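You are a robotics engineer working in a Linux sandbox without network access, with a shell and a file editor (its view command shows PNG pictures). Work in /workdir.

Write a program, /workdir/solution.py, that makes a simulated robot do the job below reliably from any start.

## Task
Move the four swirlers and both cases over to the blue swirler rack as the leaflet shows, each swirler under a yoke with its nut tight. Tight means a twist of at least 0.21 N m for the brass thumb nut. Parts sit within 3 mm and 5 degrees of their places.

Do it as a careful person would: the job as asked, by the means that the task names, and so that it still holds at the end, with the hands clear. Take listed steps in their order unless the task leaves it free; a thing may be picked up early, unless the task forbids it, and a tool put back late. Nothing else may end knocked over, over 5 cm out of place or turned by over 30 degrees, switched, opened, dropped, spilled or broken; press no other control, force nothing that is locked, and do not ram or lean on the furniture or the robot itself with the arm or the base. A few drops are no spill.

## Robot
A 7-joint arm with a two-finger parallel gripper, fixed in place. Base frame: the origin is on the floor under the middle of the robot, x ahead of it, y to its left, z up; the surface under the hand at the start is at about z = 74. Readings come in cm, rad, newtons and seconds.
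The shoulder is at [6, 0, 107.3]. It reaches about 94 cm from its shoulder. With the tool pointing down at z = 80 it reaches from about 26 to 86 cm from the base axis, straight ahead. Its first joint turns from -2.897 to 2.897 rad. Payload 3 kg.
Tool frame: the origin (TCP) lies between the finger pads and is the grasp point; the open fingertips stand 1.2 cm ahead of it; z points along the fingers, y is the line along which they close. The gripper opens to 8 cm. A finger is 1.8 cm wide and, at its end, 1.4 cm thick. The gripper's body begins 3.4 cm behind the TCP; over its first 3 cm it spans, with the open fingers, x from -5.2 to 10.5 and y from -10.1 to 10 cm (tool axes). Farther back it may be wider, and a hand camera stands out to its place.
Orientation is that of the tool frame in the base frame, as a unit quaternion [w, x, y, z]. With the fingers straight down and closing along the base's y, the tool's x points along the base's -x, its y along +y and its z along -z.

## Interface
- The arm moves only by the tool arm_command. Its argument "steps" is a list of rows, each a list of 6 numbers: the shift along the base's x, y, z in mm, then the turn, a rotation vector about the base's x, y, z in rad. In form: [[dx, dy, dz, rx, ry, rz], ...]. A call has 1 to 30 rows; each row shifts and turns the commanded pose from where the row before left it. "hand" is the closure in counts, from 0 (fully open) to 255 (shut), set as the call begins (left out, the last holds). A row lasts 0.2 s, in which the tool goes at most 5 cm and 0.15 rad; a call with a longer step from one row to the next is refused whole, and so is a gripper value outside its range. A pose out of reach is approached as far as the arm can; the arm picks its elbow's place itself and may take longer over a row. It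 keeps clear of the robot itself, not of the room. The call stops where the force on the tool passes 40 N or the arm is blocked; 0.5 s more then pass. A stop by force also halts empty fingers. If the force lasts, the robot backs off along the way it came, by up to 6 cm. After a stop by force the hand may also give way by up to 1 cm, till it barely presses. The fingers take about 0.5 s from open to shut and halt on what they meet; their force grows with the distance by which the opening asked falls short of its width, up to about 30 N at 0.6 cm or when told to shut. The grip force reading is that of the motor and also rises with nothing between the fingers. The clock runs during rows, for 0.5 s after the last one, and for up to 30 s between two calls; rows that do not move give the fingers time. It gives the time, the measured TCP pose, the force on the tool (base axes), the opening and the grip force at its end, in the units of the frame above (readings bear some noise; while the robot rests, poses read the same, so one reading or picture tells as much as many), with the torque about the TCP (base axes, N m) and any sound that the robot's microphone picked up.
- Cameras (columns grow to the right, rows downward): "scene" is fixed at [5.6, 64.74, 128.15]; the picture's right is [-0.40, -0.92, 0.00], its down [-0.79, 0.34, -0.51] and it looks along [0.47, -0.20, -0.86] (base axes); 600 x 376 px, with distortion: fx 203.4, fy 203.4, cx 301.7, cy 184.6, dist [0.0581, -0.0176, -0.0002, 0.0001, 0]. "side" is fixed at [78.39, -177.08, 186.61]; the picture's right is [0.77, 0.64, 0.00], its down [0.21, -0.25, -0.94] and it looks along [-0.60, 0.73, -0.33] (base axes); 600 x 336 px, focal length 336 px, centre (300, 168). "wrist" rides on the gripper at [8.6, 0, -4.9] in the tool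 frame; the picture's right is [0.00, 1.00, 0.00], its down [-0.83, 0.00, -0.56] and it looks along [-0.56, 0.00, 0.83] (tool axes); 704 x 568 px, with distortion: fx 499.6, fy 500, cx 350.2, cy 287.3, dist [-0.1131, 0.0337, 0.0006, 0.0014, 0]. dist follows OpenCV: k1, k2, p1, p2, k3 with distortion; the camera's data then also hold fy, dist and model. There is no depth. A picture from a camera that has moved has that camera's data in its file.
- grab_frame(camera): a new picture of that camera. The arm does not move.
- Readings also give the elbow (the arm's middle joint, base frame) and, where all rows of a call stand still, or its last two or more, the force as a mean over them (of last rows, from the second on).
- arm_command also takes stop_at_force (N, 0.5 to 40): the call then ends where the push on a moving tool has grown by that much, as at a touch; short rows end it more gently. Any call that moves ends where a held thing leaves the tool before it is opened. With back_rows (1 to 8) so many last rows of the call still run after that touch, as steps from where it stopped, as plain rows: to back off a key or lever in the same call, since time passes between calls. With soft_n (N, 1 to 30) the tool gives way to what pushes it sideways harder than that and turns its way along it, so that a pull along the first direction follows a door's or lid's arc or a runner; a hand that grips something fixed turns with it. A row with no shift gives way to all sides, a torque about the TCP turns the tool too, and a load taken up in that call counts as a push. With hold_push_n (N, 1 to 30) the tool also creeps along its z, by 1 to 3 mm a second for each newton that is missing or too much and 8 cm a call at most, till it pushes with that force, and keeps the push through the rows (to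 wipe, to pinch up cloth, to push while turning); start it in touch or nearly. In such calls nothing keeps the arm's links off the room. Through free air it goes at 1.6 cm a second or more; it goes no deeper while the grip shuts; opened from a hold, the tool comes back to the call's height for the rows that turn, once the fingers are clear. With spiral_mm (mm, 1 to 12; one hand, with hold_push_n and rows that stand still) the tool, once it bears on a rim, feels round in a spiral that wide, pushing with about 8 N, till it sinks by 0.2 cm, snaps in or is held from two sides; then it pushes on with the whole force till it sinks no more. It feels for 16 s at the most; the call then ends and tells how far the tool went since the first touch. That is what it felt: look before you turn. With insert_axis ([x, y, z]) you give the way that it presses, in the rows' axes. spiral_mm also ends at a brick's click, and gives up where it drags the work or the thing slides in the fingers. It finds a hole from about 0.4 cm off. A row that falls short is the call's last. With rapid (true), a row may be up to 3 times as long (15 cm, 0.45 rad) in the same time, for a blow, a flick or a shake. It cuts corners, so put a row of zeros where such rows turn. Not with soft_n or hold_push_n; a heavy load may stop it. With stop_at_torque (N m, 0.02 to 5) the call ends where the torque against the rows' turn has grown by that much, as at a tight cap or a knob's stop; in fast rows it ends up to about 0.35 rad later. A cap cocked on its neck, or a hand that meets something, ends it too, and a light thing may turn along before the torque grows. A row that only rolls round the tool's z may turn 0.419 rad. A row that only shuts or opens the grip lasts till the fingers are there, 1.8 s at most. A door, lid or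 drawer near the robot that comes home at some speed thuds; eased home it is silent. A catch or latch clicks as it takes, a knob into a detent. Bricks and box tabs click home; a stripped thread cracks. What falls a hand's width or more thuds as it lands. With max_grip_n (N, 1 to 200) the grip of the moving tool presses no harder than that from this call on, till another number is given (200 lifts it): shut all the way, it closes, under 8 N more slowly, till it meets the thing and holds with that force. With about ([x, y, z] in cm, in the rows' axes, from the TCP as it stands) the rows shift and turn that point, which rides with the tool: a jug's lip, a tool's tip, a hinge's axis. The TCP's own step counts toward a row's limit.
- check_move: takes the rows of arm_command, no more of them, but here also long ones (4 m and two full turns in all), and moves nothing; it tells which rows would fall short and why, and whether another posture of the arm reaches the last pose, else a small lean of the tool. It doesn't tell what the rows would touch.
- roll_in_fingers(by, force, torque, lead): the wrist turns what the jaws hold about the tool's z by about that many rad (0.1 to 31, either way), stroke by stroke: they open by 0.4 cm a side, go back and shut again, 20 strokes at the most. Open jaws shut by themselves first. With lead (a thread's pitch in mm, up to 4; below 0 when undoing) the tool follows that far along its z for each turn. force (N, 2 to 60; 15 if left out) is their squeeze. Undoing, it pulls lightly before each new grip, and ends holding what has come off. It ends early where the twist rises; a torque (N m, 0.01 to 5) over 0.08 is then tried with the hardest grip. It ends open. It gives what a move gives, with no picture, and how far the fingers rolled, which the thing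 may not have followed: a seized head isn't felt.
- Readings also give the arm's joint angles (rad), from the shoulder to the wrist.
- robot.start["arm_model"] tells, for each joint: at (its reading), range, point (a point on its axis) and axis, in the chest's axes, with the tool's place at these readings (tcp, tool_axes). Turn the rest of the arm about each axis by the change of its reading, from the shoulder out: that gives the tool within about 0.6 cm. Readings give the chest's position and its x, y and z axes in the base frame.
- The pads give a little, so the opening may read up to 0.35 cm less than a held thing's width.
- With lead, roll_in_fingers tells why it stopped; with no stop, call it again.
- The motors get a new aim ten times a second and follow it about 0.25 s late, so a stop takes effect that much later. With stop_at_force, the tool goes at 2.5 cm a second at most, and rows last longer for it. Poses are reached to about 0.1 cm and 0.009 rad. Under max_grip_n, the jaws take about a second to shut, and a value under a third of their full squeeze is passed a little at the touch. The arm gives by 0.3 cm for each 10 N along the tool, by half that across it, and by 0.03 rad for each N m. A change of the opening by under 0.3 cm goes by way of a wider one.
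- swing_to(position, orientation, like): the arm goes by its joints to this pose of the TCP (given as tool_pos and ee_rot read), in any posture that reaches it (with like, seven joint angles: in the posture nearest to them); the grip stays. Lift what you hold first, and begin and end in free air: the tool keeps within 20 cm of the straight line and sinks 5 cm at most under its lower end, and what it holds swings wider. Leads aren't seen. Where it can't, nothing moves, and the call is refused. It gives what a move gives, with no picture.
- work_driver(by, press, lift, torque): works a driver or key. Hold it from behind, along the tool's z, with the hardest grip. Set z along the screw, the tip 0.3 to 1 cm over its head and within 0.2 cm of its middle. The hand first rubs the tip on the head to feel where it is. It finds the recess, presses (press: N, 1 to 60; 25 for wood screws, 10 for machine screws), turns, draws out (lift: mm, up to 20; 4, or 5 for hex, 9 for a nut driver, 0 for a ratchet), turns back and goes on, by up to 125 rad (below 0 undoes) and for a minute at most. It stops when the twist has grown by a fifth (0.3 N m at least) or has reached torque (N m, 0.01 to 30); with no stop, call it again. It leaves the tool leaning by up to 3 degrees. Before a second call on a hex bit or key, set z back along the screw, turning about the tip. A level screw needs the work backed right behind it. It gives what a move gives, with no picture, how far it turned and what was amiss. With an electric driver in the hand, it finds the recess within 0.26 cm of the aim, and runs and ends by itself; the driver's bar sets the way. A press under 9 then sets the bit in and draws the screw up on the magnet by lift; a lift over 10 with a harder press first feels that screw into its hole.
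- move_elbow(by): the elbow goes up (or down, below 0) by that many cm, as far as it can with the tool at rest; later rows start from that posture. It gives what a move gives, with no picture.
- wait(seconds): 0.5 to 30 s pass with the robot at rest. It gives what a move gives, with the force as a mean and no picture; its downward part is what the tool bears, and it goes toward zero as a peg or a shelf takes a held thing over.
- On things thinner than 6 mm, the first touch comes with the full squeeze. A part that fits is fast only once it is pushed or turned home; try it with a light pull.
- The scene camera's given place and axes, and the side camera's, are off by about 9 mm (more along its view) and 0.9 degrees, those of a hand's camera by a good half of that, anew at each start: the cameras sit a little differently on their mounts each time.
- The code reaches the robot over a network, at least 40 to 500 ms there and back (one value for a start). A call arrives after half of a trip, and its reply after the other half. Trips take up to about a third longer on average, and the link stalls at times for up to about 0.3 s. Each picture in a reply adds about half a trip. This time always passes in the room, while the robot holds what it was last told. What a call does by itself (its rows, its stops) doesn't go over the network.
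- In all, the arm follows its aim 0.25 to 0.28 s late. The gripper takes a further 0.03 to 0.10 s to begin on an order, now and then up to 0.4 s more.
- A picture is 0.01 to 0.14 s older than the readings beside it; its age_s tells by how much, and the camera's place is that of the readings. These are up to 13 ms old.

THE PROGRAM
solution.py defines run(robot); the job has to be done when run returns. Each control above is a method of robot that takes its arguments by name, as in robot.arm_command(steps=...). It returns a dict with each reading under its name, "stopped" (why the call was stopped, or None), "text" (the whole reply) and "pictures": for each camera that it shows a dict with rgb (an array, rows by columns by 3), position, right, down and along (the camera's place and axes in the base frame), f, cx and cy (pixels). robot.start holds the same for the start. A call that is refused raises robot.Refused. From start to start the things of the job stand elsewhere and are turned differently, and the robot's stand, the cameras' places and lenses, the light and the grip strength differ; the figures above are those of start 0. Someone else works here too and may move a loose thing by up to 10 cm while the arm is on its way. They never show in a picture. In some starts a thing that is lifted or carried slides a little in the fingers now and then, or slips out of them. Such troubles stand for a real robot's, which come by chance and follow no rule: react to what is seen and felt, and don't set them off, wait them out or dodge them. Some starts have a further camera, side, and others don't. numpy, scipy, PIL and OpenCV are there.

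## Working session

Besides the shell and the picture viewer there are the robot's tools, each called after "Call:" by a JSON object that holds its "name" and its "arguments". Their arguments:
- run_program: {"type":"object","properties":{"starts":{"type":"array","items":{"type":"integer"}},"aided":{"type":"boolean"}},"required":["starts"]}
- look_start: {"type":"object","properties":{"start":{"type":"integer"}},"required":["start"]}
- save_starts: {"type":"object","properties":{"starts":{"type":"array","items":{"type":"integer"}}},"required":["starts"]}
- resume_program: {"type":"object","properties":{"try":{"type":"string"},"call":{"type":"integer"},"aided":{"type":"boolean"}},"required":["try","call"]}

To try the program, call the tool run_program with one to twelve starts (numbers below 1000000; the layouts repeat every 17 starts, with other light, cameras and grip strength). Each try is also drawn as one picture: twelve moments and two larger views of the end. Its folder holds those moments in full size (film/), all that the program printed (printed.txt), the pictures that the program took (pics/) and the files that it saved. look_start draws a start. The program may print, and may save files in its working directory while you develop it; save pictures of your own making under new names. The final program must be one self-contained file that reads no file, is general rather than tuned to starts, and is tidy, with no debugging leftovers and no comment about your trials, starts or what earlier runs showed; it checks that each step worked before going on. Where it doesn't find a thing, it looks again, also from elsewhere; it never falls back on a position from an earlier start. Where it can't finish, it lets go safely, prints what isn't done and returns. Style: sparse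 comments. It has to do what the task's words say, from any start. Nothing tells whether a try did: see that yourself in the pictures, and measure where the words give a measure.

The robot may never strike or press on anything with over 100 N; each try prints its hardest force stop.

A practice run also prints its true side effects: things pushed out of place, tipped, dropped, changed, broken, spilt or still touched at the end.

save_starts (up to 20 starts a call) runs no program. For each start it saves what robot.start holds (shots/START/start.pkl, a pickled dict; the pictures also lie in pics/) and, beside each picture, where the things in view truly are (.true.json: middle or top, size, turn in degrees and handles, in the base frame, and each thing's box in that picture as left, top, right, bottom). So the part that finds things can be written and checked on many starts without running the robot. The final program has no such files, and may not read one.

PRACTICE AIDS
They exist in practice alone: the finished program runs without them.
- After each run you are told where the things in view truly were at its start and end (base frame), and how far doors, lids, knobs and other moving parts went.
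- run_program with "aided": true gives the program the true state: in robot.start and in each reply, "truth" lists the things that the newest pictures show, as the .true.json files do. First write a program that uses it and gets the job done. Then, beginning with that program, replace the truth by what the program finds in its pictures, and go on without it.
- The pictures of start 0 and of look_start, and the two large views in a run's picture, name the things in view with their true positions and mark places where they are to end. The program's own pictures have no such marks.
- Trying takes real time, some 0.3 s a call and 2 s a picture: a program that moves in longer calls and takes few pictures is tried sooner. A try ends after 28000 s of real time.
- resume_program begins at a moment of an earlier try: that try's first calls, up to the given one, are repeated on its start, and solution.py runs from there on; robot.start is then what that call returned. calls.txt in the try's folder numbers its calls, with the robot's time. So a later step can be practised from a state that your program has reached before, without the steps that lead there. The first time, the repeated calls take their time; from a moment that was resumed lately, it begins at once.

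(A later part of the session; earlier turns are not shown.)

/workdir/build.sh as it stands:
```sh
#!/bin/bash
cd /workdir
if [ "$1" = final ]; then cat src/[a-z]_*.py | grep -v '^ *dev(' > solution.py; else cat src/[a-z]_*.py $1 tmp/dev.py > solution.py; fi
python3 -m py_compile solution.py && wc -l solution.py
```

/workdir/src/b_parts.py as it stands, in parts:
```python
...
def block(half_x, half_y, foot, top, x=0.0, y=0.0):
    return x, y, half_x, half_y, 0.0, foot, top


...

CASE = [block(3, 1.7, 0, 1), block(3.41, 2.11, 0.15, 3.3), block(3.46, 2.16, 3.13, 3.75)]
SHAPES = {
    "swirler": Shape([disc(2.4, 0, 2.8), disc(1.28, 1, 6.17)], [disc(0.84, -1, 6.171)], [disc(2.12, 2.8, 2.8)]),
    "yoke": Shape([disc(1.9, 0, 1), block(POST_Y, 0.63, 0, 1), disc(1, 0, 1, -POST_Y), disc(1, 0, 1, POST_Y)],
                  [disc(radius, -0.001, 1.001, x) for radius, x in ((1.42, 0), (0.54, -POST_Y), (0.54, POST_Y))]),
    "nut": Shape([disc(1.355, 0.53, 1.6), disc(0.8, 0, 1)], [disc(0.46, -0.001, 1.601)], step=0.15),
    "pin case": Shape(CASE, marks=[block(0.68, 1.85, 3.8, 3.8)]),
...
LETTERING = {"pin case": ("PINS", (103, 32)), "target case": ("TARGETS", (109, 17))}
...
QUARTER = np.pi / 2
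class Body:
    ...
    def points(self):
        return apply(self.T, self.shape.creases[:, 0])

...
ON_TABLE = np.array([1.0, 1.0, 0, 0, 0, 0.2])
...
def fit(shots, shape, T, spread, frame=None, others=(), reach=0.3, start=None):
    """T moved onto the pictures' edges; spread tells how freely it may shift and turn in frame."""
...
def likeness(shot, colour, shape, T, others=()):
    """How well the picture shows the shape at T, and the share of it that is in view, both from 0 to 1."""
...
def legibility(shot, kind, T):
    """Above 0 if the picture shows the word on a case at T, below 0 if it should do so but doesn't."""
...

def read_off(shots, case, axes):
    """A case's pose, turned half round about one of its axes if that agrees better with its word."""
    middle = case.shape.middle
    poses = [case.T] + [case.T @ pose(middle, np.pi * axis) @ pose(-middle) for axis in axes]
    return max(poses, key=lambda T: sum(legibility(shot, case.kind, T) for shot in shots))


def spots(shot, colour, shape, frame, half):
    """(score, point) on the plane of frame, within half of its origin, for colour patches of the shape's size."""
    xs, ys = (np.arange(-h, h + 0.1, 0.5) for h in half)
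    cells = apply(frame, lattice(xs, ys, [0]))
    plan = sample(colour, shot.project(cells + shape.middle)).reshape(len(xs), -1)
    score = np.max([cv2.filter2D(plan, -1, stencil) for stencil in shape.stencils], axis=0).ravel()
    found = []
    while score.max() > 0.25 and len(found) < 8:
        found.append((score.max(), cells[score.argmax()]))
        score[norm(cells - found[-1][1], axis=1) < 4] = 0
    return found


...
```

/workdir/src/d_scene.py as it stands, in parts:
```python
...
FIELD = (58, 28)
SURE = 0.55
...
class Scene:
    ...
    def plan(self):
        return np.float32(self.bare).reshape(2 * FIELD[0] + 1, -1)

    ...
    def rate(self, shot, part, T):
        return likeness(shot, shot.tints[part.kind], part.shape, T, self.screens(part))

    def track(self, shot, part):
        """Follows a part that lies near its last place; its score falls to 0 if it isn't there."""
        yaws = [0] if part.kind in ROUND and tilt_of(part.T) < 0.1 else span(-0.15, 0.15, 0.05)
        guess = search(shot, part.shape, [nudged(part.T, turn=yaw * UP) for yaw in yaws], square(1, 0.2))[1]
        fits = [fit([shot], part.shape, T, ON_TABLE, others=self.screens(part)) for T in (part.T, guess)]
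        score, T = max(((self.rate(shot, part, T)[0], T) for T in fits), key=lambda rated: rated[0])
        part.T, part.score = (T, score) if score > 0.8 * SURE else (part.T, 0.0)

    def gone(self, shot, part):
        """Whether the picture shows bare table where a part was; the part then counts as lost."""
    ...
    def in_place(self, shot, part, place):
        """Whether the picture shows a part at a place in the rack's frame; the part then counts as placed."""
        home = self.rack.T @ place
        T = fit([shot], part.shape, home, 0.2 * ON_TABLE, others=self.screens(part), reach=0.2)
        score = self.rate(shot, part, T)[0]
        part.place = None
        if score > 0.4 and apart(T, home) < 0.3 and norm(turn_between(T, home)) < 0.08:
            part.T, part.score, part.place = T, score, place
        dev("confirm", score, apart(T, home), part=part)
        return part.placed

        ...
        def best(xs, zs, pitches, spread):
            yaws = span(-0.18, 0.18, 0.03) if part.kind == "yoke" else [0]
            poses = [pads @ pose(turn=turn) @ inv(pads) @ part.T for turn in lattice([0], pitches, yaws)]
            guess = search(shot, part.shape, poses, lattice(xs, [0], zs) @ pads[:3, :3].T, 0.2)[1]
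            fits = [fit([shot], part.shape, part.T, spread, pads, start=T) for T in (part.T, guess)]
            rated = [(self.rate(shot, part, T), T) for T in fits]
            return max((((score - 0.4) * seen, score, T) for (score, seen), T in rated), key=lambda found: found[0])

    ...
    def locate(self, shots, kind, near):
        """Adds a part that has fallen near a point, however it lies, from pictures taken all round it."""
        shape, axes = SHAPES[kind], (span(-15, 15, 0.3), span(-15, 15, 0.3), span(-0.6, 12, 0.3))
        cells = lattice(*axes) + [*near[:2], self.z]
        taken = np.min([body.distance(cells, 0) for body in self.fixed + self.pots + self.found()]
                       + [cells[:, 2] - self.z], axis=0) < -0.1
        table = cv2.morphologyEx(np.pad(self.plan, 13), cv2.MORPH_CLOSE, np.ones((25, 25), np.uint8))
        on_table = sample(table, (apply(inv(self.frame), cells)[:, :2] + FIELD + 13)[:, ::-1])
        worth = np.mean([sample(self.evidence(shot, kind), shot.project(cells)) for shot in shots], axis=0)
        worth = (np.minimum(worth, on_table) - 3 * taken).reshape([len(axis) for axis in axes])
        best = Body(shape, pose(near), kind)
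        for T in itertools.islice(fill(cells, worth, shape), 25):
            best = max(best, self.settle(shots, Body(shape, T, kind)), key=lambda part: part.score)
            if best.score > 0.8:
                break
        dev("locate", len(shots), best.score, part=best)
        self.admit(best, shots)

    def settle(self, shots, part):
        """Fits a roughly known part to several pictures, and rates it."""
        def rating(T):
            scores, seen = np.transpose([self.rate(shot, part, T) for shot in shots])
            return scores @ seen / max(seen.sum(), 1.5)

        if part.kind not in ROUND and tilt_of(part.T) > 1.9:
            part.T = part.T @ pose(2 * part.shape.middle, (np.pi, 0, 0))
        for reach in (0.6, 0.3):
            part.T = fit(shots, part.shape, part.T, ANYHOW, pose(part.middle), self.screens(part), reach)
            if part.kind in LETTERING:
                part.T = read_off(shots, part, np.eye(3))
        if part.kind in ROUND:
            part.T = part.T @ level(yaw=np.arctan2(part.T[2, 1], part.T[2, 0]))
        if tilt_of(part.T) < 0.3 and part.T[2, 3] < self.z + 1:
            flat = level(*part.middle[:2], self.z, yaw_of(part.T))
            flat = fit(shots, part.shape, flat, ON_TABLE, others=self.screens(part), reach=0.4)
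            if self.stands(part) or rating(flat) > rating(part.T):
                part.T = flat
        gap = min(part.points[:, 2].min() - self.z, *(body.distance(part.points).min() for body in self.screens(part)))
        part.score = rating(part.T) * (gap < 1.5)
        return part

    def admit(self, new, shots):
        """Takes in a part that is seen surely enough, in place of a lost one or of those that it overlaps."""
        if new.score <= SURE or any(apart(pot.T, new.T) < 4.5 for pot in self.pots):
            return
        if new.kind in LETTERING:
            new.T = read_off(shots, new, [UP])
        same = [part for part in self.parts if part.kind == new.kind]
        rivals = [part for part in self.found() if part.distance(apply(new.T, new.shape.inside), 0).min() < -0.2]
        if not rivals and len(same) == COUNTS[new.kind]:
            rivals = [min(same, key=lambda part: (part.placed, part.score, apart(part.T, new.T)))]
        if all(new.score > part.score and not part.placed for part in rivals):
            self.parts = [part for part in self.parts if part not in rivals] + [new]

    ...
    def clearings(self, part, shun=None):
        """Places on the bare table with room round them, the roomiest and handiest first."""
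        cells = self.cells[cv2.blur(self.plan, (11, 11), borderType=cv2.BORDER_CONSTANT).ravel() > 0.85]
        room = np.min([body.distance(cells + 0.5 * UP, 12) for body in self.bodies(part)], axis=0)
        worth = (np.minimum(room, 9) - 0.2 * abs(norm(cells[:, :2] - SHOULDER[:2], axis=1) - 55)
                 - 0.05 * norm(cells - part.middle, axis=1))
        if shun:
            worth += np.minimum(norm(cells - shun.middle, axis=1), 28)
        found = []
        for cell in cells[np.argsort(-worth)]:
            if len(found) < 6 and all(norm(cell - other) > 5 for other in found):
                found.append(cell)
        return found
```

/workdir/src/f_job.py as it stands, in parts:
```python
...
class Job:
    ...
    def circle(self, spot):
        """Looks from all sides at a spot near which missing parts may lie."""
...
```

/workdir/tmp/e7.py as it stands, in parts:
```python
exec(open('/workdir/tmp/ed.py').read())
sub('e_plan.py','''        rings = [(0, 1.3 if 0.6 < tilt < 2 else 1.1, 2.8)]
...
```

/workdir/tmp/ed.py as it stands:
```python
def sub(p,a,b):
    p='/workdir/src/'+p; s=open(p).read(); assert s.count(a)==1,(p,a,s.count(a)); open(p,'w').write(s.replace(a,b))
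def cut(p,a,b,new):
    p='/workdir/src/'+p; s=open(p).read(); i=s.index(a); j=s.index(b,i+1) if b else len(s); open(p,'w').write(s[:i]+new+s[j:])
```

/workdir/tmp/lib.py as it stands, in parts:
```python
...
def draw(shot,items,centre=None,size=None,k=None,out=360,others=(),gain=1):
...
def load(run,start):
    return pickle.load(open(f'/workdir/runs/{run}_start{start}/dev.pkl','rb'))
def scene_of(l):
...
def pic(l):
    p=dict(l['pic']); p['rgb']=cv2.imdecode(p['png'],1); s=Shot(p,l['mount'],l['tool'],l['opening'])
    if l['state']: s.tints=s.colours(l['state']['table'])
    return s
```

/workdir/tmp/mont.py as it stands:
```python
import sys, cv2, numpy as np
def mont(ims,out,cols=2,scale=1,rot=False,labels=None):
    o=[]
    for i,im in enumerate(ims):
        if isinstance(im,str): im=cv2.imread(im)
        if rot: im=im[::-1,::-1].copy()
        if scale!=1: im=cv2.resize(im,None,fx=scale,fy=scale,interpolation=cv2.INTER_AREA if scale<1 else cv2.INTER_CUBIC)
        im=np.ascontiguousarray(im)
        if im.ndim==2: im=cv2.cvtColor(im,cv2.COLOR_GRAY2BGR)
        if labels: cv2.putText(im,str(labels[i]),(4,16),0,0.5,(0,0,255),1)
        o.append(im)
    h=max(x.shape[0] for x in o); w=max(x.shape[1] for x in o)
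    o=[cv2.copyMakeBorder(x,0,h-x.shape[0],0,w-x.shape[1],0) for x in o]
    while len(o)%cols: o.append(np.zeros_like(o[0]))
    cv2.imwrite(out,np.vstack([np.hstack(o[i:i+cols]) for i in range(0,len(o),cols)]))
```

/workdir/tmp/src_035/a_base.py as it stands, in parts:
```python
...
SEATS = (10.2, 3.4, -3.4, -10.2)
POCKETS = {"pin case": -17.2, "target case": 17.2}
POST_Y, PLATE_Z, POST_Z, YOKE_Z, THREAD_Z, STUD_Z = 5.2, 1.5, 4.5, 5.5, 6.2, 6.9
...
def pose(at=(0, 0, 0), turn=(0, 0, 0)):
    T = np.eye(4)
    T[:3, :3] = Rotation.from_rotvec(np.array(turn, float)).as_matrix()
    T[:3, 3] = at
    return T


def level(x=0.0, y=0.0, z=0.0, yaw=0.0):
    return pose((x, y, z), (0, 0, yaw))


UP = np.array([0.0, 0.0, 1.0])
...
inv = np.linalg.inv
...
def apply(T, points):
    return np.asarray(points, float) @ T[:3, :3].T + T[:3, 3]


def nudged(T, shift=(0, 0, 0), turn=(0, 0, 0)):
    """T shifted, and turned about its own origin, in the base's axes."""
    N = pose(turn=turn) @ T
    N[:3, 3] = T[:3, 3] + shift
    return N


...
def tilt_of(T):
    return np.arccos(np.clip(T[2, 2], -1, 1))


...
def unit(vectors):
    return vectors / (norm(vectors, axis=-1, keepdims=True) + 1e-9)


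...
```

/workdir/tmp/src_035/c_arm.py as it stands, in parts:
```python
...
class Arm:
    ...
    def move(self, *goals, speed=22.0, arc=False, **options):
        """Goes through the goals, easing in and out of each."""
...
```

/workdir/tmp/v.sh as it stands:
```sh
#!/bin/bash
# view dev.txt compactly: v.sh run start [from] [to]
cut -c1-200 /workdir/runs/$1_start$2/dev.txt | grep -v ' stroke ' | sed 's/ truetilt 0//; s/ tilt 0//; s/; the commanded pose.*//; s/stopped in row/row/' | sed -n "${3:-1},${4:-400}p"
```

```bash
cd /workdir && tmp/v.sh 037 122 1 3000 | awk '{t=$1+0; if (t>=295 && t<=360) print}' | cut -c1-190; echo; tmp/v.sh 037 127 1 3000 | awk '{t=$1+0; if (t>=615) print}' | cut -c1-190
```

```text
297s c179 p47 DROP [-21.41 0.12 3.56]
299s c181 p47 TROUBLE a part slipped out of the fingers
308s c190 p50 locate 3 0.73 | pin case [-24.93 0.26 2.19] tilt 91 err [0.07 -0.03 0.03] truetilt 90 dyaw 0.1
308s c191 p50 plan 4.94 [68.43 1.40 77.45 0.95 0.00 0.70] 7 | pin case [-24.93 0.26 2.19] tilt 91
320s c194 p51 spot 1.00 0.80 0.01 | pin case [-24.93 0.26 2.19] tilt 91 err [0.07 -0.03 0.03] truetilt 90 dyaw 0.1
323s c197 p52 spot 1.00 0.76 0.01 | pin case [-24.94 0.26 2.19] tilt 91 err [0.07 -0.02 0.03] truetilt 90 dyaw 0.2
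328s c199 p52 closed 6.99 44.30 [-0.50 -0.60 -0.80]
328s c200 p53 gauge 0.77 0.23 | pin case [-24.95 0.08 2.22] tilt 90 err [-0.17 -0.15 0.06] truetilt 90 dyaw -17.9
333s c203 p54 gauge 0.78 0.29 | pin case [-32.98 -21.04 3.90] tilt 18 err [-0.07 -0.01 -0.06] truetilt 20 dyaw 0.6
337s c205 p54 lowered 0.02 [-0.06 -0.08] [-0.80 -0.40 -0.80]
342s c208 p54 NOTE heard: thud
351s c217 p57 locate 3 0.00 | pin case [-32.94 -21.12 4.40] err [12.10 -9.30 76.24] truetilt 90 dyaw 32.0
355s c220 p58 locate 4 0.00 | pin case [-32.94 -21.12 4.40] err [12.10 -9.30 76.24] truetilt 90 dyaw 32.0
359s c223 p59 locate 5 0.00 | pin case [-32.94 -21.12 4.40] err [12.10 -9.30 76.24] truetilt 90 dyaw 32.0

617s c324 p87 DROP [21.00 -1.62 5.60]
620s c326 p87 TROUBLE a part slipped out of the fingers
633s c335 p90 locate 3 0.46 | target case [31.46 -1.22 1.94] tilt 179 err [0.04 0.04 0.05] truetilt 180 dyaw 64.0
647s c338 p91 locate 4 0.49 | target case [31.46 -1.22 1.96] tilt 179 err [0.04 0.04 0.06] truetilt 180 dyaw 74.6
658s c341 p92 locate 5 0.46 | target case [31.60 -1.17 2.11] tilt 174 err [0.17 -0.02 0.22] truetilt 180 dyaw 6.0
671s c344 p93 locate 6 0.35 | target case [31.57 -1.20 2.26] tilt 116 err [0.11 0.03 0.37] truetilt 180 dyaw -0.1
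685s c347 p94 locate 7 0.45 | target case [31.61 -1.21 2.11] tilt 174 err [0.17 -0.02 0.22] truetilt 180 dyaw 7.7
701s c350 p95 seek target case 1
706s c353 p96 seek target case 1
711s c356 p97 seek target case 1
716s c359 p98 seek target case 0
716s c360 p98 plan 0.88 [57.13 0.47 77.61 0.61 0.00 -0.00] 4.40 | target case [31.56 -1.24 1.88]
723s c363 p99 spot 1.00 0.60 0.13 | target case [31.53 -1.30 1.88] err [0.01 -0.01 -0.02] truetilt 180 dyaw 0.1
727s c366 p100 spot 1.00 0.58 0.09 | target case [31.48 -1.30 1.88] err [-0.03 0.03 -0.02] truetilt 180 dyaw 0.7
733s c368 p100 closed 4.33 43.80 [-0.70 0.20 0.10]
733s c369 p101 gauge 0.56 0.10 | target case [31.55 -1.26 1.88] tilt 1 err [0.05 0.00 -0.01] truetilt 180 dyaw 0.7
738s c372 p102 gauge 0.56 0.13 | target case [17.38 0.03 5.14] err [0.04 -0.06 -0.06] truetilt 179 dyaw 0.6
744s c374 p102 lowered -0.02 [-0.00 -0.08] [-0.40 0.20 0.10]
751s c380 p103 confirm 0.50 0.04 | target case [17.23 -0.03 3.38] err [0.09 0.10 -0.02] truetilt 180 dyaw 0.0
```

```bash
cd /workdir && cat tmp/show.py tmp/lib.py && python3 tmp/show.py 0.7 037:122:54,55,56 037:127:88,89,90
```

```text
exec(open('/workdir/tmp/lib.py').read())
# show.py scale run:start:p,p,p ...
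k=float(sys.argv[1]); ims=[]
for a in sys.argv[2:]:
    run,st,ps=a.split(':'); D=load(run,st)
    for p in ps.split(','):
        im=cv2.resize(bgr(pic(D['pics'][int(p)])),None,fx=k,fy=k,interpolation=cv2.INTER_AREA); im=(255*(im/255.)**0.75).astype(np.uint8)
        cv2.putText(im,f'{st}:{p}',(4,16),0,0.5,(0,255,255),1); ims.append(im)
n=min(len(ims),int(1750//ims[0].shape[1])); ims+=[ims[0]*0]*(-len(ims)%n)
cv2.imwrite('/workdir/tmp/o.png',np.vstack([np.hstack(ims[i:i+n]) for i in range(0,len(ims),n)]))
import sys,glob,pickle
sys.path.insert(0,'/workdir/tmp')
from mont import mont
for _f in sorted(glob.glob('/workdir/src/[a-z]_*.py')): exec(compile(open(_f).read(),_f,'exec'))
np.set_printoptions(precision=3,suppress=True,linewidth=170)
def bgr(shot): return np.ascontiguousarray(shot.rgb[...,::-1]).astype(np.uint8)
KIND={'small swirler':'swirler','neck yoke':'yoke','brass thumb nut':'nut','pin case':'pin case','target case':'target case'}
def true_parts(truth):
    out=[]
    for t in truth or ():
        if t['name'] in KIND and 'centre' in t:
            c=t['centre']; out.append((KIND[t['name']],level(c[0],c[1],t['foot_top_z'][0],np.radians(t['yaw']+90)),t))
    return out
def shot_of(l): return Shot(l['pic'],l['mount'],l['tool'],l['opening'])
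def draw(shot,items,centre=None,size=None,k=None,out=360,others=(),gain=1):
    if centre is None: centre=apply(items[0][1],items[0][0].middle)
    if k is None: k=out/(size or 1.25*norm(items[0][0].high-items[0][0].low))/pixels_per_cm(shot,pose(centre))
    c=shot.project(centre); M=np.array([[k,0,out/2-k*c[0]],[0,k,out/2-k*c[1]]])
    im=cv2.warpAffine(bgr(shot),M,(out,out),flags=cv2.INTER_CUBIC); im=(255*(im/255.)**gain).astype(np.uint8)
    for shape,T in items:
        P,t=edges_in(shot,shape,T); s=in_view(shot,P,others)
        if s.sum()<1: continue
        uv,n=shot.across(P[s],t[s]); w=max(0.06*pixels_per_cm(shot,T),1.3); o,su=shot.find_edges(uv,n,w)
        for p,ok in zip(uv,(su>0)&(abs(o)<w)): cv2.circle(im,tuple(((p*k+M[:,2])*8).round().astype(int)),8,(0,255,0) if ok else (255,0,255),-1,cv2.LINE_AA,3)
    return im
MOUNT16=pose((-0.038,0.283,-0.744),(0.0041,0.0007,0.0009)); RACK16=level(54.824,9.849,74.01,-1.5699)
def old_shot(run,n):
    d=pickle.load(open(f'/workdir/runs/{run}_start16/{n}.pkl','rb')); r=d['last']; w,x,y,z=r['ee_rot']
    return Shot(d['pictures']['wrist'],MOUNT16,pose(r['tool_pos'],Rotation.from_quat([x,y,z,w]).as_rotvec()),r['opening']),d.get('truth')
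def layout_logs():
    out={}
    for f in sorted(glob.glob('/workdir/runs/01[02]_*/log.pkl')): out[int(f.split('start')[1].split('/')[0])%17]=f
    return dict(sorted(out.items()))
def true_scene(f):
    L=pickle.load(open(f,'rb')); S=[shot_of(l) for l in L]; sc=Scene(L[0]['rack'],S[:7])
    for s in S: sc.note(s)
    for k,T,_ in true_parts([t for l in L for t in l['truth']]):
        if all(apart(T,p.T)>1 for p in sc.parts): T[2,3]=sc.z; sc.parts.append(Body(SHAPES[k],T,k,1))
    for s in S[7:]: sc.discover_pots(s)
    return sc
def dev(*a,**k): pass
def load(run,start):
    return pickle.load(open(f'/workdir/runs/{run}_start{start}/dev.pkl','rb'))
def scene_of(l):
    st=l['state']; sc=Scene.__new__(Scene); sc.rack=Body(RACK,l['rack']); sc.frame=st['frame']; sc.table=st['table']
    sc.cells=apply(sc.frame, lattice(*(span(-half, half, 1) for half in FIELD), [0])); sc.bare=np.unpackbits(st['bare'])[:len(sc.cells)]>0
    sc.leaflet=Body(LEAFLET_ROOM,st['leaflet']); sc.pots=[Body(POT,T) for T in st['pots']]
    sc.fixed=[sc.rack,sc.leaflet,Body(BACKDROP,sc.frame@level(0,-2)),Body(PEDESTAL,np.eye(4))]; sc.backdrop=sc.fixed[2]; sc.parts=[]; sc.held=None
    for k,T,s,p,h in st['parts']:
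        b=Body(SHAPES[k],T.copy(),k,s); b.place=inv(sc.rack.T)@T if p else None; sc.parts.append(b)
        if h: sc.held=b
    return sc
def pic(l):
    p=dict(l['pic']); p['rgb']=cv2.imdecode(p['png'],1); s=Shot(p,l['mount'],l['tool'],l['opening'])
    if l['state']: s.tints=s.colours(l['state']['table'])
    return s
```

View /workdir/tmp/o.png

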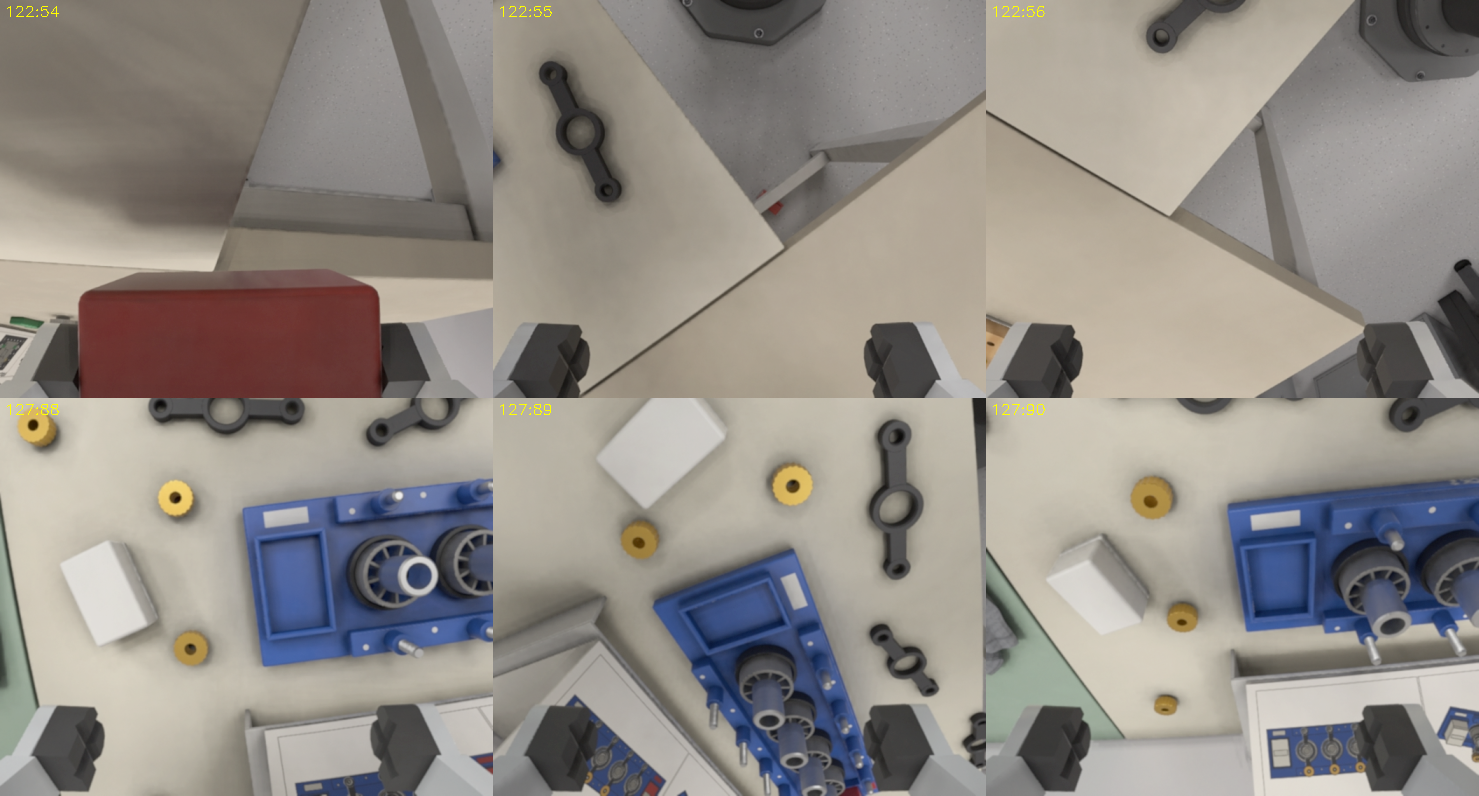

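```bash
cd /workdir && export OMP_NUM_THREADS=1 OPENBLAS_NUM_THREADS=1 && cat > tmp/u1.py <<'E'
exec(open('/workdir/tmp/lib.py').read())
import os
ims=[]
todo={}
for run in ('035','036'):
    for d in sorted(glob.glob(f'/workdir/runs/{run}_start*')):
        s=int(d.split('start')[1]); todo.setdefault(s%17,(run,s))
todo[99]=('037',122)
for lay,(run,s) in sorted(todo.items()):
    D=load(run,s); l=D['pics'][50 if lay==99 else 30]; sc=scene_of(l)
    p=sc.plan.T[::-1]
    im=cv2.resize(np.uint8(np.dstack([p*200]*3)),None,fx=4,fy=4,interpolation=cv2.INTER_NEAREST)
    part=[q for q in sc.parts if q.kind=='pin case'][0]
    for i,c in enumerate(sc.clearings(part)):
        x,y,_=apply(inv(sc.frame),c); cv2.circle(im,(int((x+FIELD[0]+.5)*4),int((FIELD[1]-y+.5)*4)),20,(0,0,255),1); cv2.putText(im,str(i),(int((x+FIELD[0])*4),int((FIELD[1]-y+1)*4)),0,0.4,(0,0,255),1)
    cv2.putText(im,f'{s} L{s%17}',(200,14),0,0.5,(0,255,255),1); ims.append(np.pad(im,((2,2),(2,2),(0,0)),constant_values=90))
n=3; ims+=[ims[0]*0]*(-len(ims)%n)
cv2.imwrite('/workdir/tmp/o.png',np.vstack([np.hstack(ims[i:i+n]) for i in range(0,len(ims),n)]))
E
python3 tmp/u1.py
```

```text
(no output)
```

View /workdir/tmp/o.png

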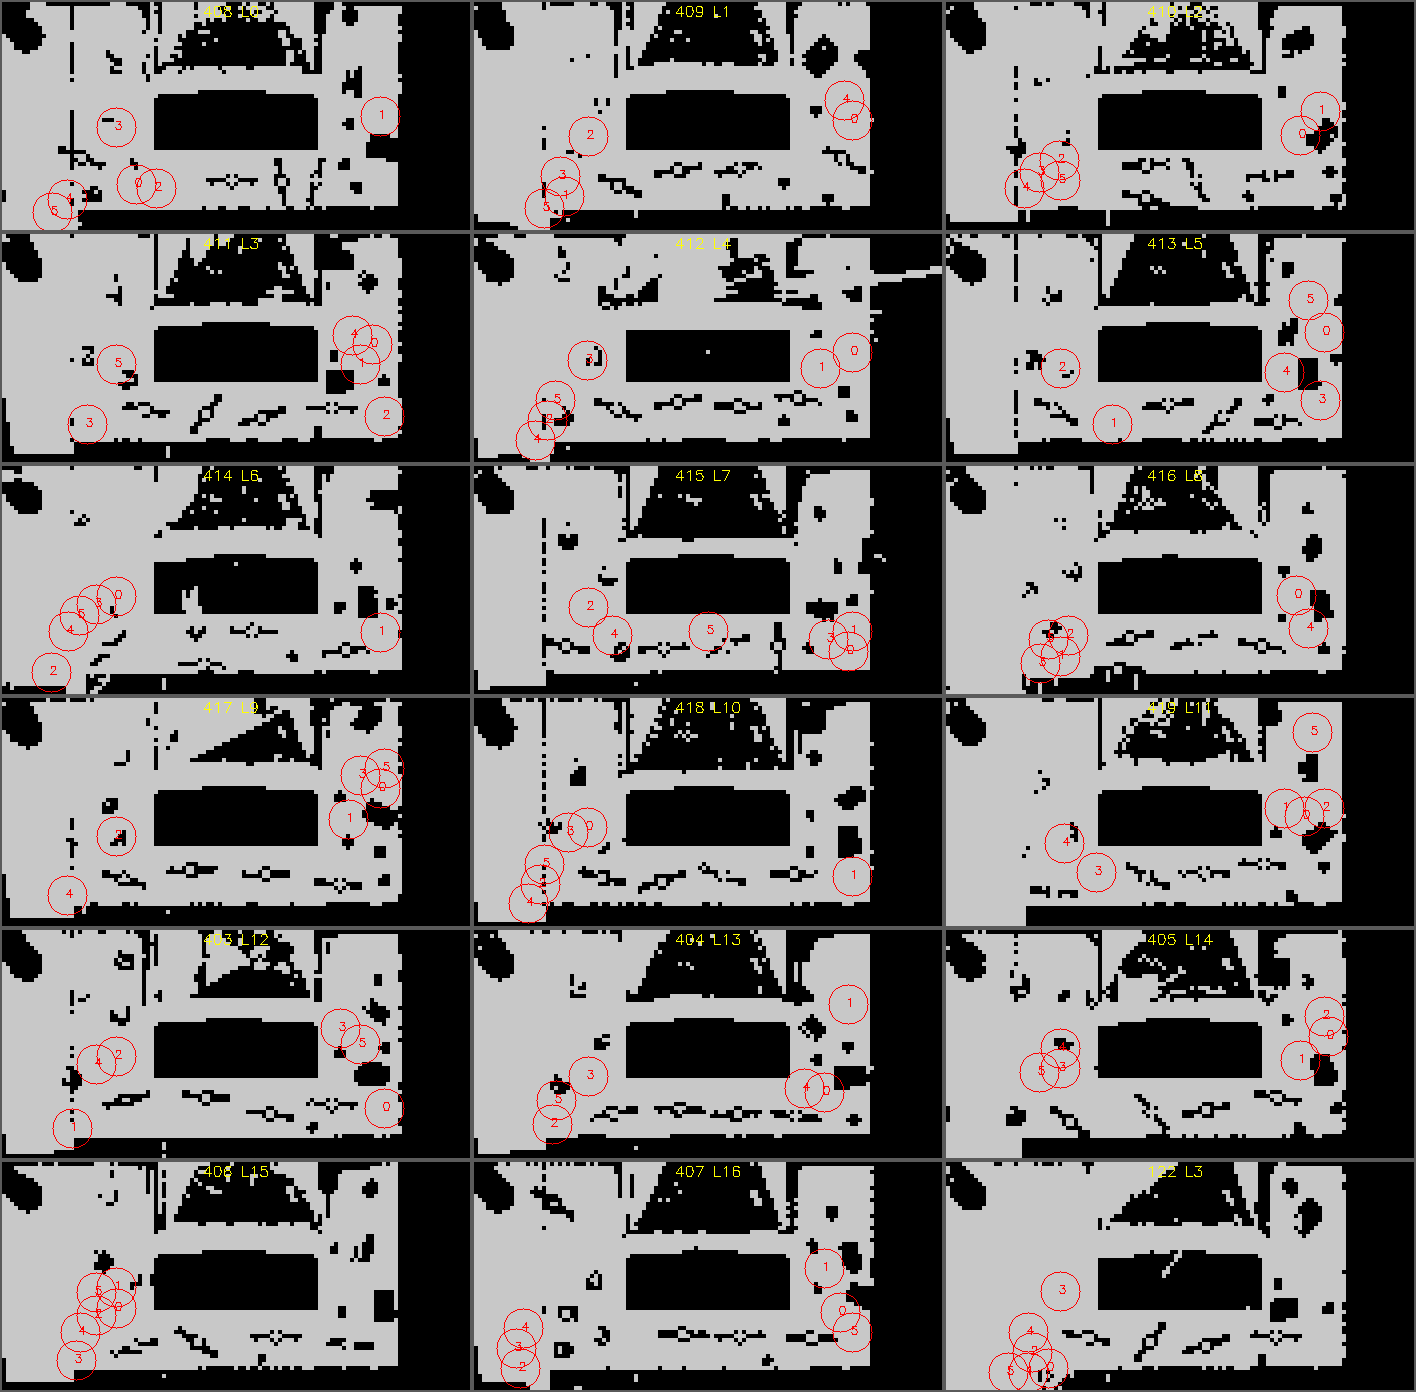

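```bash
cd /workdir && export OMP_NUM_THREADS=1 OPENBLAS_NUM_THREADS=1 && cat tmp/dev.py | head -80; ls runs | sed 's/_.*//' | sort | uniq -c | tail -16; df -h . | tail -1
```

```text
# ---- development harness
import pickle, traceback, time
class _Dev: pics=[]; events=[]; calls=[]; truth=None; t=0; job=None; lines=[]
_KIND={'small swirler':'swirler','neck yoke':'yoke','brass thumb nut':'nut','pin case':'pin case','target case':'target case'}
def _fmt(a):
    if isinstance(a,(float,np.floating)): return f'{a:.2f}'
    if isinstance(a,(list,tuple,np.ndarray)): return '['+' '.join(_fmt(x) for x in a)+']'
    return str(a)
def dev(*args,part=None):
    line=f'{_Dev.t:.0f}s c{len(_Dev.calls)} p{len(_Dev.pics)-1} '+' '.join(_fmt(a) for a in args)
    if part is not None:
        line+=f' | {part.kind} {_fmt(apply(inv(_Dev.job.scene.rack.T),part.middle))} tilt {np.degrees(tilt_of(part.T)):.0f}'
        tr=[t for t in _Dev.truth or () if _KIND.get(t['name'])==part.kind and 'centre' in t]
        if tr and args[0]!='plan':
            t=min(tr,key=lambda t:norm(t['centre']-part.middle)); line+=f" err {_fmt(part.middle-t['centre'])} truetilt {t.get('tilt')}"
            if part.kind not in ROUND: line+=f" dyaw {np.degrees(wrap(yaw_of(part.T)-np.radians(t['yaw']+90),np.pi)):.1f}"
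        _Dev.events.append((args[0],len(_Dev.pics)-1,part.kind,part.T.copy()))
    _Dev.lines.append(line)
class _Robot:
    def __init__(s,r): s.r=r; s.start=r.start; s.Refused=r.Refused
    def __getattr__(s,n):
        def call(**k):
            try: out=getattr(s.r,n)(**k); j=_Dev.job
            except s.Refused as e: dev('NOTE refused',n,str(e)[:300]); raise
            _Dev.calls.append((n,k,{a:b for a,b in out.items() if a not in('pictures','truth')})); _Dev.t=out.get('t',_Dev.t)
            if n=='grab_frame':
                _Dev.truth=out.get('truth'); p=dict(out['pictures'][k['camera']]); p['png']=cv2.imencode('.png',p.pop('rgb'))[1]
                _Dev.pics.append(dict(pic=p,truth=_Dev.truth,tool=j.arm.tool,opening=j.arm.opening,mount=j.mount,rack=j.scene and j.scene.rack.T,call=len(_Dev.calls),
                    state=j.scene and dict(table=j.scene.table,frame=j.scene.frame,leaflet=j.scene.leaflet.T,bare=np.packbits(j.scene.bare),pots=[b.T for b in j.scene.pots],aim=j.arm.aim,held=j.held,parts=[(b.kind,b.T.copy(),b.score,b.placed,b is j.part) for b in j.scene.parts])))
            elif n!='check_move':
                extra=[l for l in out['text'].splitlines() if 'sound' in l.lower() or 'heard' in l.lower()]
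                st=out.get('stopped')
                if st and 'as much as was asked' not in st and 'amount asked' not in st: extra.append(st)
                if extra: dev('NOTE',*extra)
            return out
        return call
_run,_init=run,Job.__init__
def _hook(s,r): _init(s,r); _Dev.job=s
Job.__init__=_hook
def run(robot):
    try: _run(_Robot(robot))
    except Exception: dev('CRASH',traceback.format_exc()); print(traceback.format_exc()[-300:])
    finally:
        open('dev.txt','w').write('\n'.join(_Dev.lines)+'\n')
        pickle.dump(dict(pics=_Dev.pics,events=_Dev.events,calls=_Dev.calls),open('dev.pkl','wb'))
      1 022
      1 023
      1 024
     10 025
      1 026
     12 027
     12 028
      4 029
     12 030
      1 031
      2 032
     12 033
      3 034
     12 035
     12 036
      6 037
/dev/vda        252G   15G   67G  18% /
```

```bash
cd /workdir && export OMP_NUM_THREADS=1 OPENBLAS_NUM_THREADS=1 && cp -r src tmp/src_037 && cat > tmp/u2.py <<'E'
exec(open('/workdir/tmp/lib.py').read())
import collections
R=collections.defaultdict(list)
for run in sys.argv[1:]:
    for d in sorted(glob.glob(f'/workdir/runs/{run}_start*')):
        s=int(d.split('start')[1])
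        try: D=load(run,s)
        except Exception: continue
        first={}
        for name,p,kind,T in D['events']:
            if kind in LETTERING and name in('spot','confirm','gauge') and tilt_of(T)<0.1:
                l=D['pics'][p]; sh=pic(l)
                if likeness(sh,sh.tints[kind],SHAPES[kind],T)[0]<0.3: continue
                v=[legibility(sh,kind,T@level(yaw=y)) for y in (0,np.pi)]
                R[name,kind].append((max(v),min(v),run,s,p)); first.setdefault(kind,T)
        for kind,T in first.items():
            for p in range(7,12):
                sh=pic(D['pics'][p])
                if not hasattr(sh,'tints'): continue
                T2=fit([sh],SHAPES[kind],T,ON_TABLE)
                sc,seen=likeness(sh,sh.tints[kind],SHAPES[kind],T2)
                if sc*min(seen+.1,1)>SURE:
                    v=[legibility(sh,kind,T2@level(yaw=y)) for y in (0,np.pi)]
                    R['survey',kind].append((max(v),min(v),run,s,p))
for k,v in sorted(R.items()):
    v.sort(); nz=[x for x in v if x[0]!=0 or x[1]!=0]
    print(k,len(v),'zero',len(v)-len(nz),'best pct',np.percentile([x[0] for x in nz] or [9],[0,5,25,50]),'wrong max',max([x[1] for x in nz] or [9]).__round__(2),[(round(float(x[0]),2),)+x[2:] for x in nz[:3]])
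E
(python3 tmp/u2.py 035 036 > tmp/a.txt &  python3 tmp/u2.py 028 030 > tmp/b.txt; wait); cat tmp/a.txt; echo; cat tmp/b.txt
```

```text
('confirm', 'pin case') 24 zero 0 best pct [0.471 0.472 0.476 0.48 ] wrong max -0.05 [(0.47, '036', 421, 85), (0.47, '036', 419, 90), (0.47, '036', 427, 83)]
('confirm', 'target case') 72 zero 0 best pct [0.296 0.342 0.405 0.427] wrong max -0.13 [(0.3, '035', 405, 87), (0.3, '035', 405, 87), (0.31, '035', 414, 110)]
('gauge', 'pin case') 53 zero 22 best pct [0.312 0.37  0.433 0.471] wrong max -0.01 [(0.31, '036', 415, 90), (0.36, '036', 424, 79), (0.38, '036', 415, 89)]
('gauge', 'target case') 44 zero 19 best pct [-0.057  0.294  0.368  0.389] wrong max -0.13 [(-0.06, '036', 422, 87), (0.29, '035', 403, 98), (0.32, '035', 413, 97)]
('spot', 'pin case') 61 zero 3 best pct [0.429 0.448 0.463 0.471] wrong max -0.03 [(0.43, '036', 420, 90), (0.44, '036', 429, 85), (0.45, '035', 408, 80)]
('spot', 'target case') 53 zero 4 best pct [0.332 0.402 0.425 0.44 ] wrong max -0.12 [(0.33, '035', 406, 92), (0.39, '035', 414, 104), (0.4, '036', 422, 85)]
('survey', 'pin case') 28 zero 0 best pct [0.418 0.438 0.463 0.474] wrong max -0.02 [(0.42, '036', 429, 10), (0.44, '035', 405, 10), (0.44, '035', 414, 10)]
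('survey', 'target case') 43 zero 2 best pct [0.037 0.058 0.197 0.298] wrong max -0.14 [(0.04, '035', 405, 11), (0.05, '036', 429, 10), (0.06, '035', 403, 10)]

('confirm', 'pin case') 11 zero 0 best pct [0.471 0.472 0.478 0.481] wrong max -0.04 [(0.47, '030', 105, 89), (0.47, '030', 103, 102), (0.48, '030', 107, 80)]
('confirm', 'target case') 33 zero 0 best pct [0.363 0.384 0.413 0.432] wrong max -0.12 [(0.36, '030', 107, 87), (0.38, '030', 109, 93), (0.38, '030', 109, 93)]
('gauge', 'pin case') 24 zero 18 best pct [0.464 0.466 0.474 0.476] wrong max -0.02 [(0.46, '030', 108, 81), (0.47, '030', 215, 91), (0.48, '030', 107, 78)]
('gauge', 'target case') 21 zero 11 best pct [0.222 0.288 0.409 0.421] wrong max -0.14 [(0.22, '030', 109, 85), (0.37, '030', 107, 84), (0.41, '030', 106, 95)]
('spot', 'pin case') 27 zero 3 best pct [0.448 0.452 0.463 0.474] wrong max -0.04 [(0.45, '030', 101, 77), (0.45, '030', 105, 86), (0.46, '030', 108, 80)]
('spot', 'target case') 22 zero 0 best pct [0.394 0.402 0.426 0.45 ] wrong max -0.12 [(0.39, '030', 110, 88), (0.4, '030', 107, 81), (0.4, '030', 75, 88)]
('survey', 'pin case') 16 zero 1 best pct [0.439 0.451 0.461 0.469] wrong max -0.02 [(0.44, '030', 106, 10), (0.46, '030', 108, 10), (0.46, '030', 109, 10)]
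('survey', 'target case') 20 zero 3 best pct [0.193 0.195 0.244 0.33 ] wrong max -0.15 [(0.19, '030', 106, 10), (0.2, '030', 104, 11), (0.22, '030', 215, 10)]
```

```bash
cd /workdir && export OMP_NUM_THREADS=1 OPENBLAS_NUM_THREADS=1 && cat tmp/ed.py && cat > tmp/e.py <<'E'
exec(open('/workdir/tmp/ed.py').read())
sub('b_parts','CASE = [block(3, 1.7, 0, 1), ','CASE = [block(0.25, 0.25, 0, 1), ')
cut('b_parts','def read_off','def spots','''def read_off(shots, part):
    """Turns a case's pose half round about one of its axes, if that agrees better with the word on it."""
    if part.kind in LETTERING:
        middle = part.shape.middle
        poses = [part.T] + [part.T @ pose(middle, np.pi * axis) @ pose(-middle) for axis in np.eye(3)]
        part.T = max(poses, key=lambda T: sum(legibility(shot, part.kind, T) for shot in shots))


''')
sub('d_scene','''            if part.kind in LETTERING:
                part.T = read_off(shots, part, np.eye(3))
''','''            read_off(shots, part)
''')
sub('d_scene','''        if new.kind in LETTERING:
            new.T = read_off(shots, new, [UP])
''','''        read_off(shots, new)
''')
sub('d_scene','''(T, score) if score > 0.8 * SURE else (part.T, 0.0)
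''','''(T, score) if score > 0.8 * SURE else (part.T, 0.0)
        read_off([shot], part)
''')
sub('d_scene','''        score = self.rate(shot, part, T)[0]
        part.place = None
''','''        score = self.rate(shot, part, T)[0] * (part.kind not in LETTERING or legibility(shot, part.kind, T) >= 0)
        part.place = None
''')
sub('d_scene','''        cells = self.cells[cv2.blur(self.plan, (11, 11), borderType=cv2.BORDER_CONSTANT).ravel() > 0.85]
''','''        bare = cv2.blur(self.plan, (11, 11), borderType=cv2.BORDER_CONSTANT) > 0.85
        front_edge = np.argmax(self.plan.mean(0) > 0.6)
        bare[:, :front_edge + 7] = False
        cells = self.cells[bare.ravel()]
''')
E
python3 tmp/e.py; diff -r tmp/src_037 src
```

```text
def sub(p,a,b):
    p='/workdir/src/'+p; s=open(p).read(); assert s.count(a)==1,(p,a,s.count(a)); open(p,'w').write(s.replace(a,b))
def cut(p,a,b,new):
    p='/workdir/src/'+p; s=open(p).read(); i=s.index(a); j=s.index(b,i+1) if b else len(s); open(p,'w').write(s[:i]+new+s[j:])Traceback (most recent call last):
  File "/workdir/tmp/e.py", line 2, in <module>
    sub('b_parts','CASE = [block(3, 1.7, 0, 1), ','CASE = [block(0.25, 0.25, 0, 1), ')
    ~~~^^^^^^^^^^^^^^^^^^^^^^^^^^^^^^^^^^^^^^^^^^^^^^^^^^^^^^^^^^^^^^^^^^^^^^^^^^^^^^^
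  File "<string>", line 2, in sub
FileNotFoundError: [Errno 2] No such file or directory: '/workdir/src/b_parts'
```

```bash
cd /workdir && export OMP_NUM_THREADS=1 OPENBLAS_NUM_THREADS=1 && sed -i "s/'b_parts'/'b_parts.py'/; s/'d_scene'/'d_scene.py'/" tmp/e.py && python3 tmp/e.py; diff -r tmp/src_037 src | wc -l
cat > tmp/u3.py <<'E'
exec(open('/workdir/tmp/lib.py').read())
D=load('037',127); ims=[]
for ps in ((88,89,90),(71,72,73)):
    sc=scene_of(D['pics'][ps[-1]]); shots=[pic(D['pics'][p]) for p in ps]
    lost=[p for p in sc.parts if p.kind=='target case'][0]
    def dev(*a,part=None): print(a,np.degrees(tilt_of(part.T)),apply(inv(sc.rack.T),part.middle)); global best; best=part
    sc.locate(shots,'target case',lost.middle)
    ims.append(np.hstack([draw(s,[(best.shape,best.T)],out=420) for s in shots])); print([sc.rate(s,best,best.T) for s in shots])
cv2.imwrite('/workdir/tmp/o.png',np.vstack(ims))
E
python3 tmp/u3.py
```

```text
42
('locate', 3, np.float64(0.6895921480337839)) 179.10355189330187 [31.453 -1.227  1.937]
[(np.float64(0.6808803301237965), np.float64(1.0)), (np.float64(0.7537569772434523), np.float64(0.7279411764705882)), (np.float64(0.651595744680851), np.float64(1.0))]
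('locate', 3, np.float64(0.30963081334190584)) 148.2675175089604 [24.348 -1.072  3.692]
[(np.float64(0.38522427440633245), np.float64(1.0)), (np.float64(0.2566137566137566), np.float64(1.0)), (np.float64(0.28705440900562845), np.float64(1.0))]
```

View /workdir/tmp/o.png

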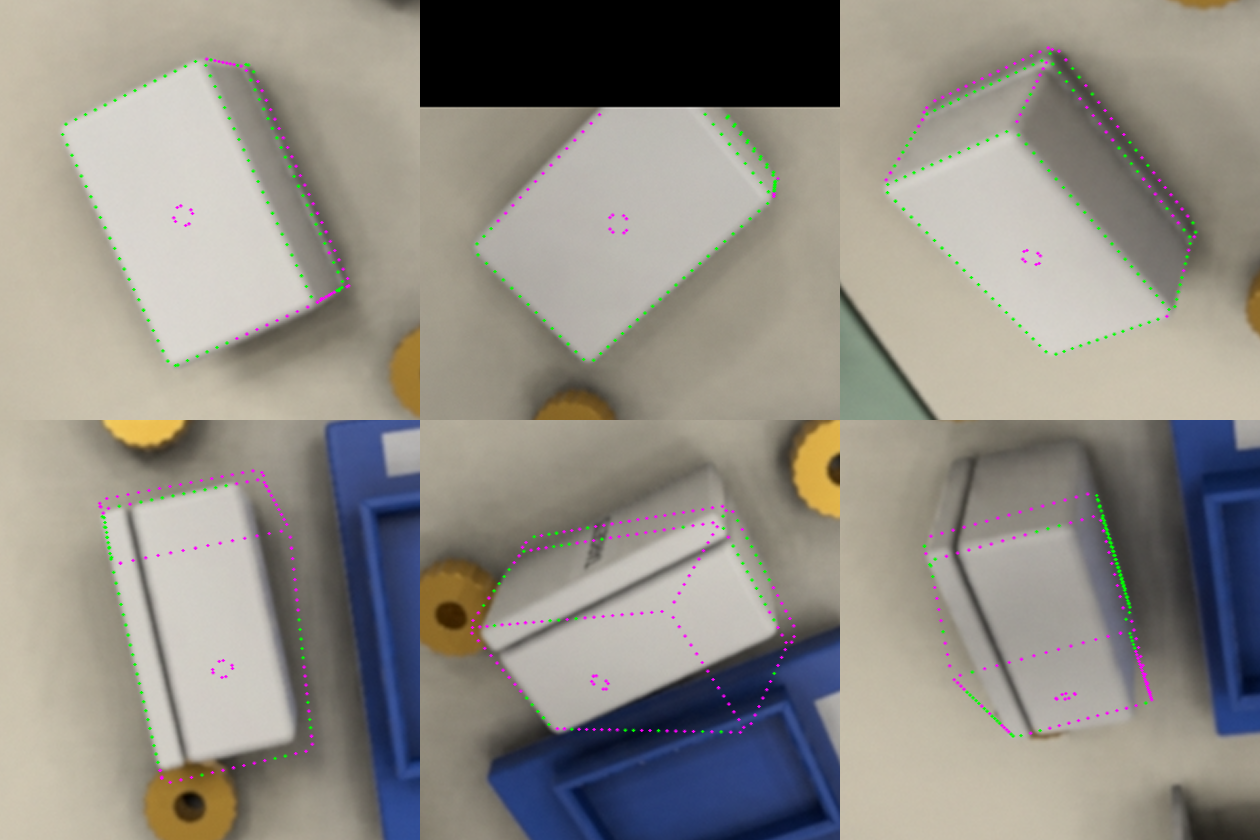

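```bash
cd /workdir && export OMP_NUM_THREADS=1 OPENBLAS_NUM_THREADS=1 && cat > tmp/e.py <<'E'
exec(open('/workdir/tmp/ed.py').read())
sub('d_scene.py','''            best = max(best, self.settle(shots, Body(shape, T, kind)), key=lambda part: part.score)
''','''            for guess in [T] + [self.laid_flat(shape, T)] * (kind in POCKETS):
                best = max(best, self.settle(shots, Body(shape, guess, kind)), key=lambda part: part.score)
''')
sub('d_scene.py','''    def settle(self, shots, part):
''','''    def laid_flat(self, shape, T):
        """The pose nearest to T in which a box lies on the table."""
        up = max(np.r_[T[:3, :3].T, -T[:3, :3].T], key=lambda axis: axis[2])
        middle = apply(T, shape.middle)
        T = pose(middle, np.arccos(min(up[2], 1)) * unit(np.cross(up, UP))) @ pose(-middle) @ T
        return nudged(T, (self.z - Body(shape, T).points[:, 2].min()) * UP)

    def settle(self, shots, part):
''')
E
python3 tmp/e.py; time python3 tmp/u3.py
```

```text
('locate', 3, np.float64(0.6895921480337839)) 179.10355189330187 [31.453 -1.227  1.937]
[(np.float64(0.6808803301237965), np.float64(1.0)), (np.float64(0.7537569772434523), np.float64(0.7279411764705882)), (np.float64(0.651595744680851), np.float64(1.0))]
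('locate', 3, np.float64(0.6879660730952111)) 90.59951897125767 [24.526 -1.193  2.26 ]
[(np.float64(0.731408915902828), np.float64(1.0)), (np.float64(0.7106481481481481), np.float64(1.0)), (np.float64(0.621841155234657), np.float64(1.0))]
real	0m16.492s
user	0m15.855s
sys	0m0.554s
```

```bash
cd /workdir && sed -n 322,330p runs/037_start127/calls.txt | cut -c1-120; cat > tmp/x_up.py <<'E'

def _steps(self):
    def add():
        for kind, place in [("swirler", level(x, 0, PLATE_Z)) for x in SEATS] + [("pin case", level(-17.2, 0, PLATE_Z, QUARTER))]:
            b = Body(SHAPES[kind], self.scene.rack.T @ place, kind, 1.0); b.place = place; self.scene.parts.append(b)
    def up():
        self.arm.move(nudged(self.arm.aim, 15 * UP))
        self.robot.start["pictures"] = self.robot.r.grab_frame(camera="scene")["pictures"]
    return [("up", up), ("rack", self.find_rack), ("add", add), ("survey", self.survey),
            ("case", partial(self.bring, {"target case": level(17.2, 0, PLATE_Z, QUARTER)}))]
Job.steps = _steps
E
./build.sh tmp/x_up.py
```

```text
322 610.9 s grab_frame
323 611.8 s check_move
324 616.8 s arm_command
325 617.9 s arm_command
326 619.5 s arm_command
327 620.0 s check_move
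328 624.0 s arm_command
329 624.4 s grab_frame
330 625.1 s check_move
1931 solution.py
```

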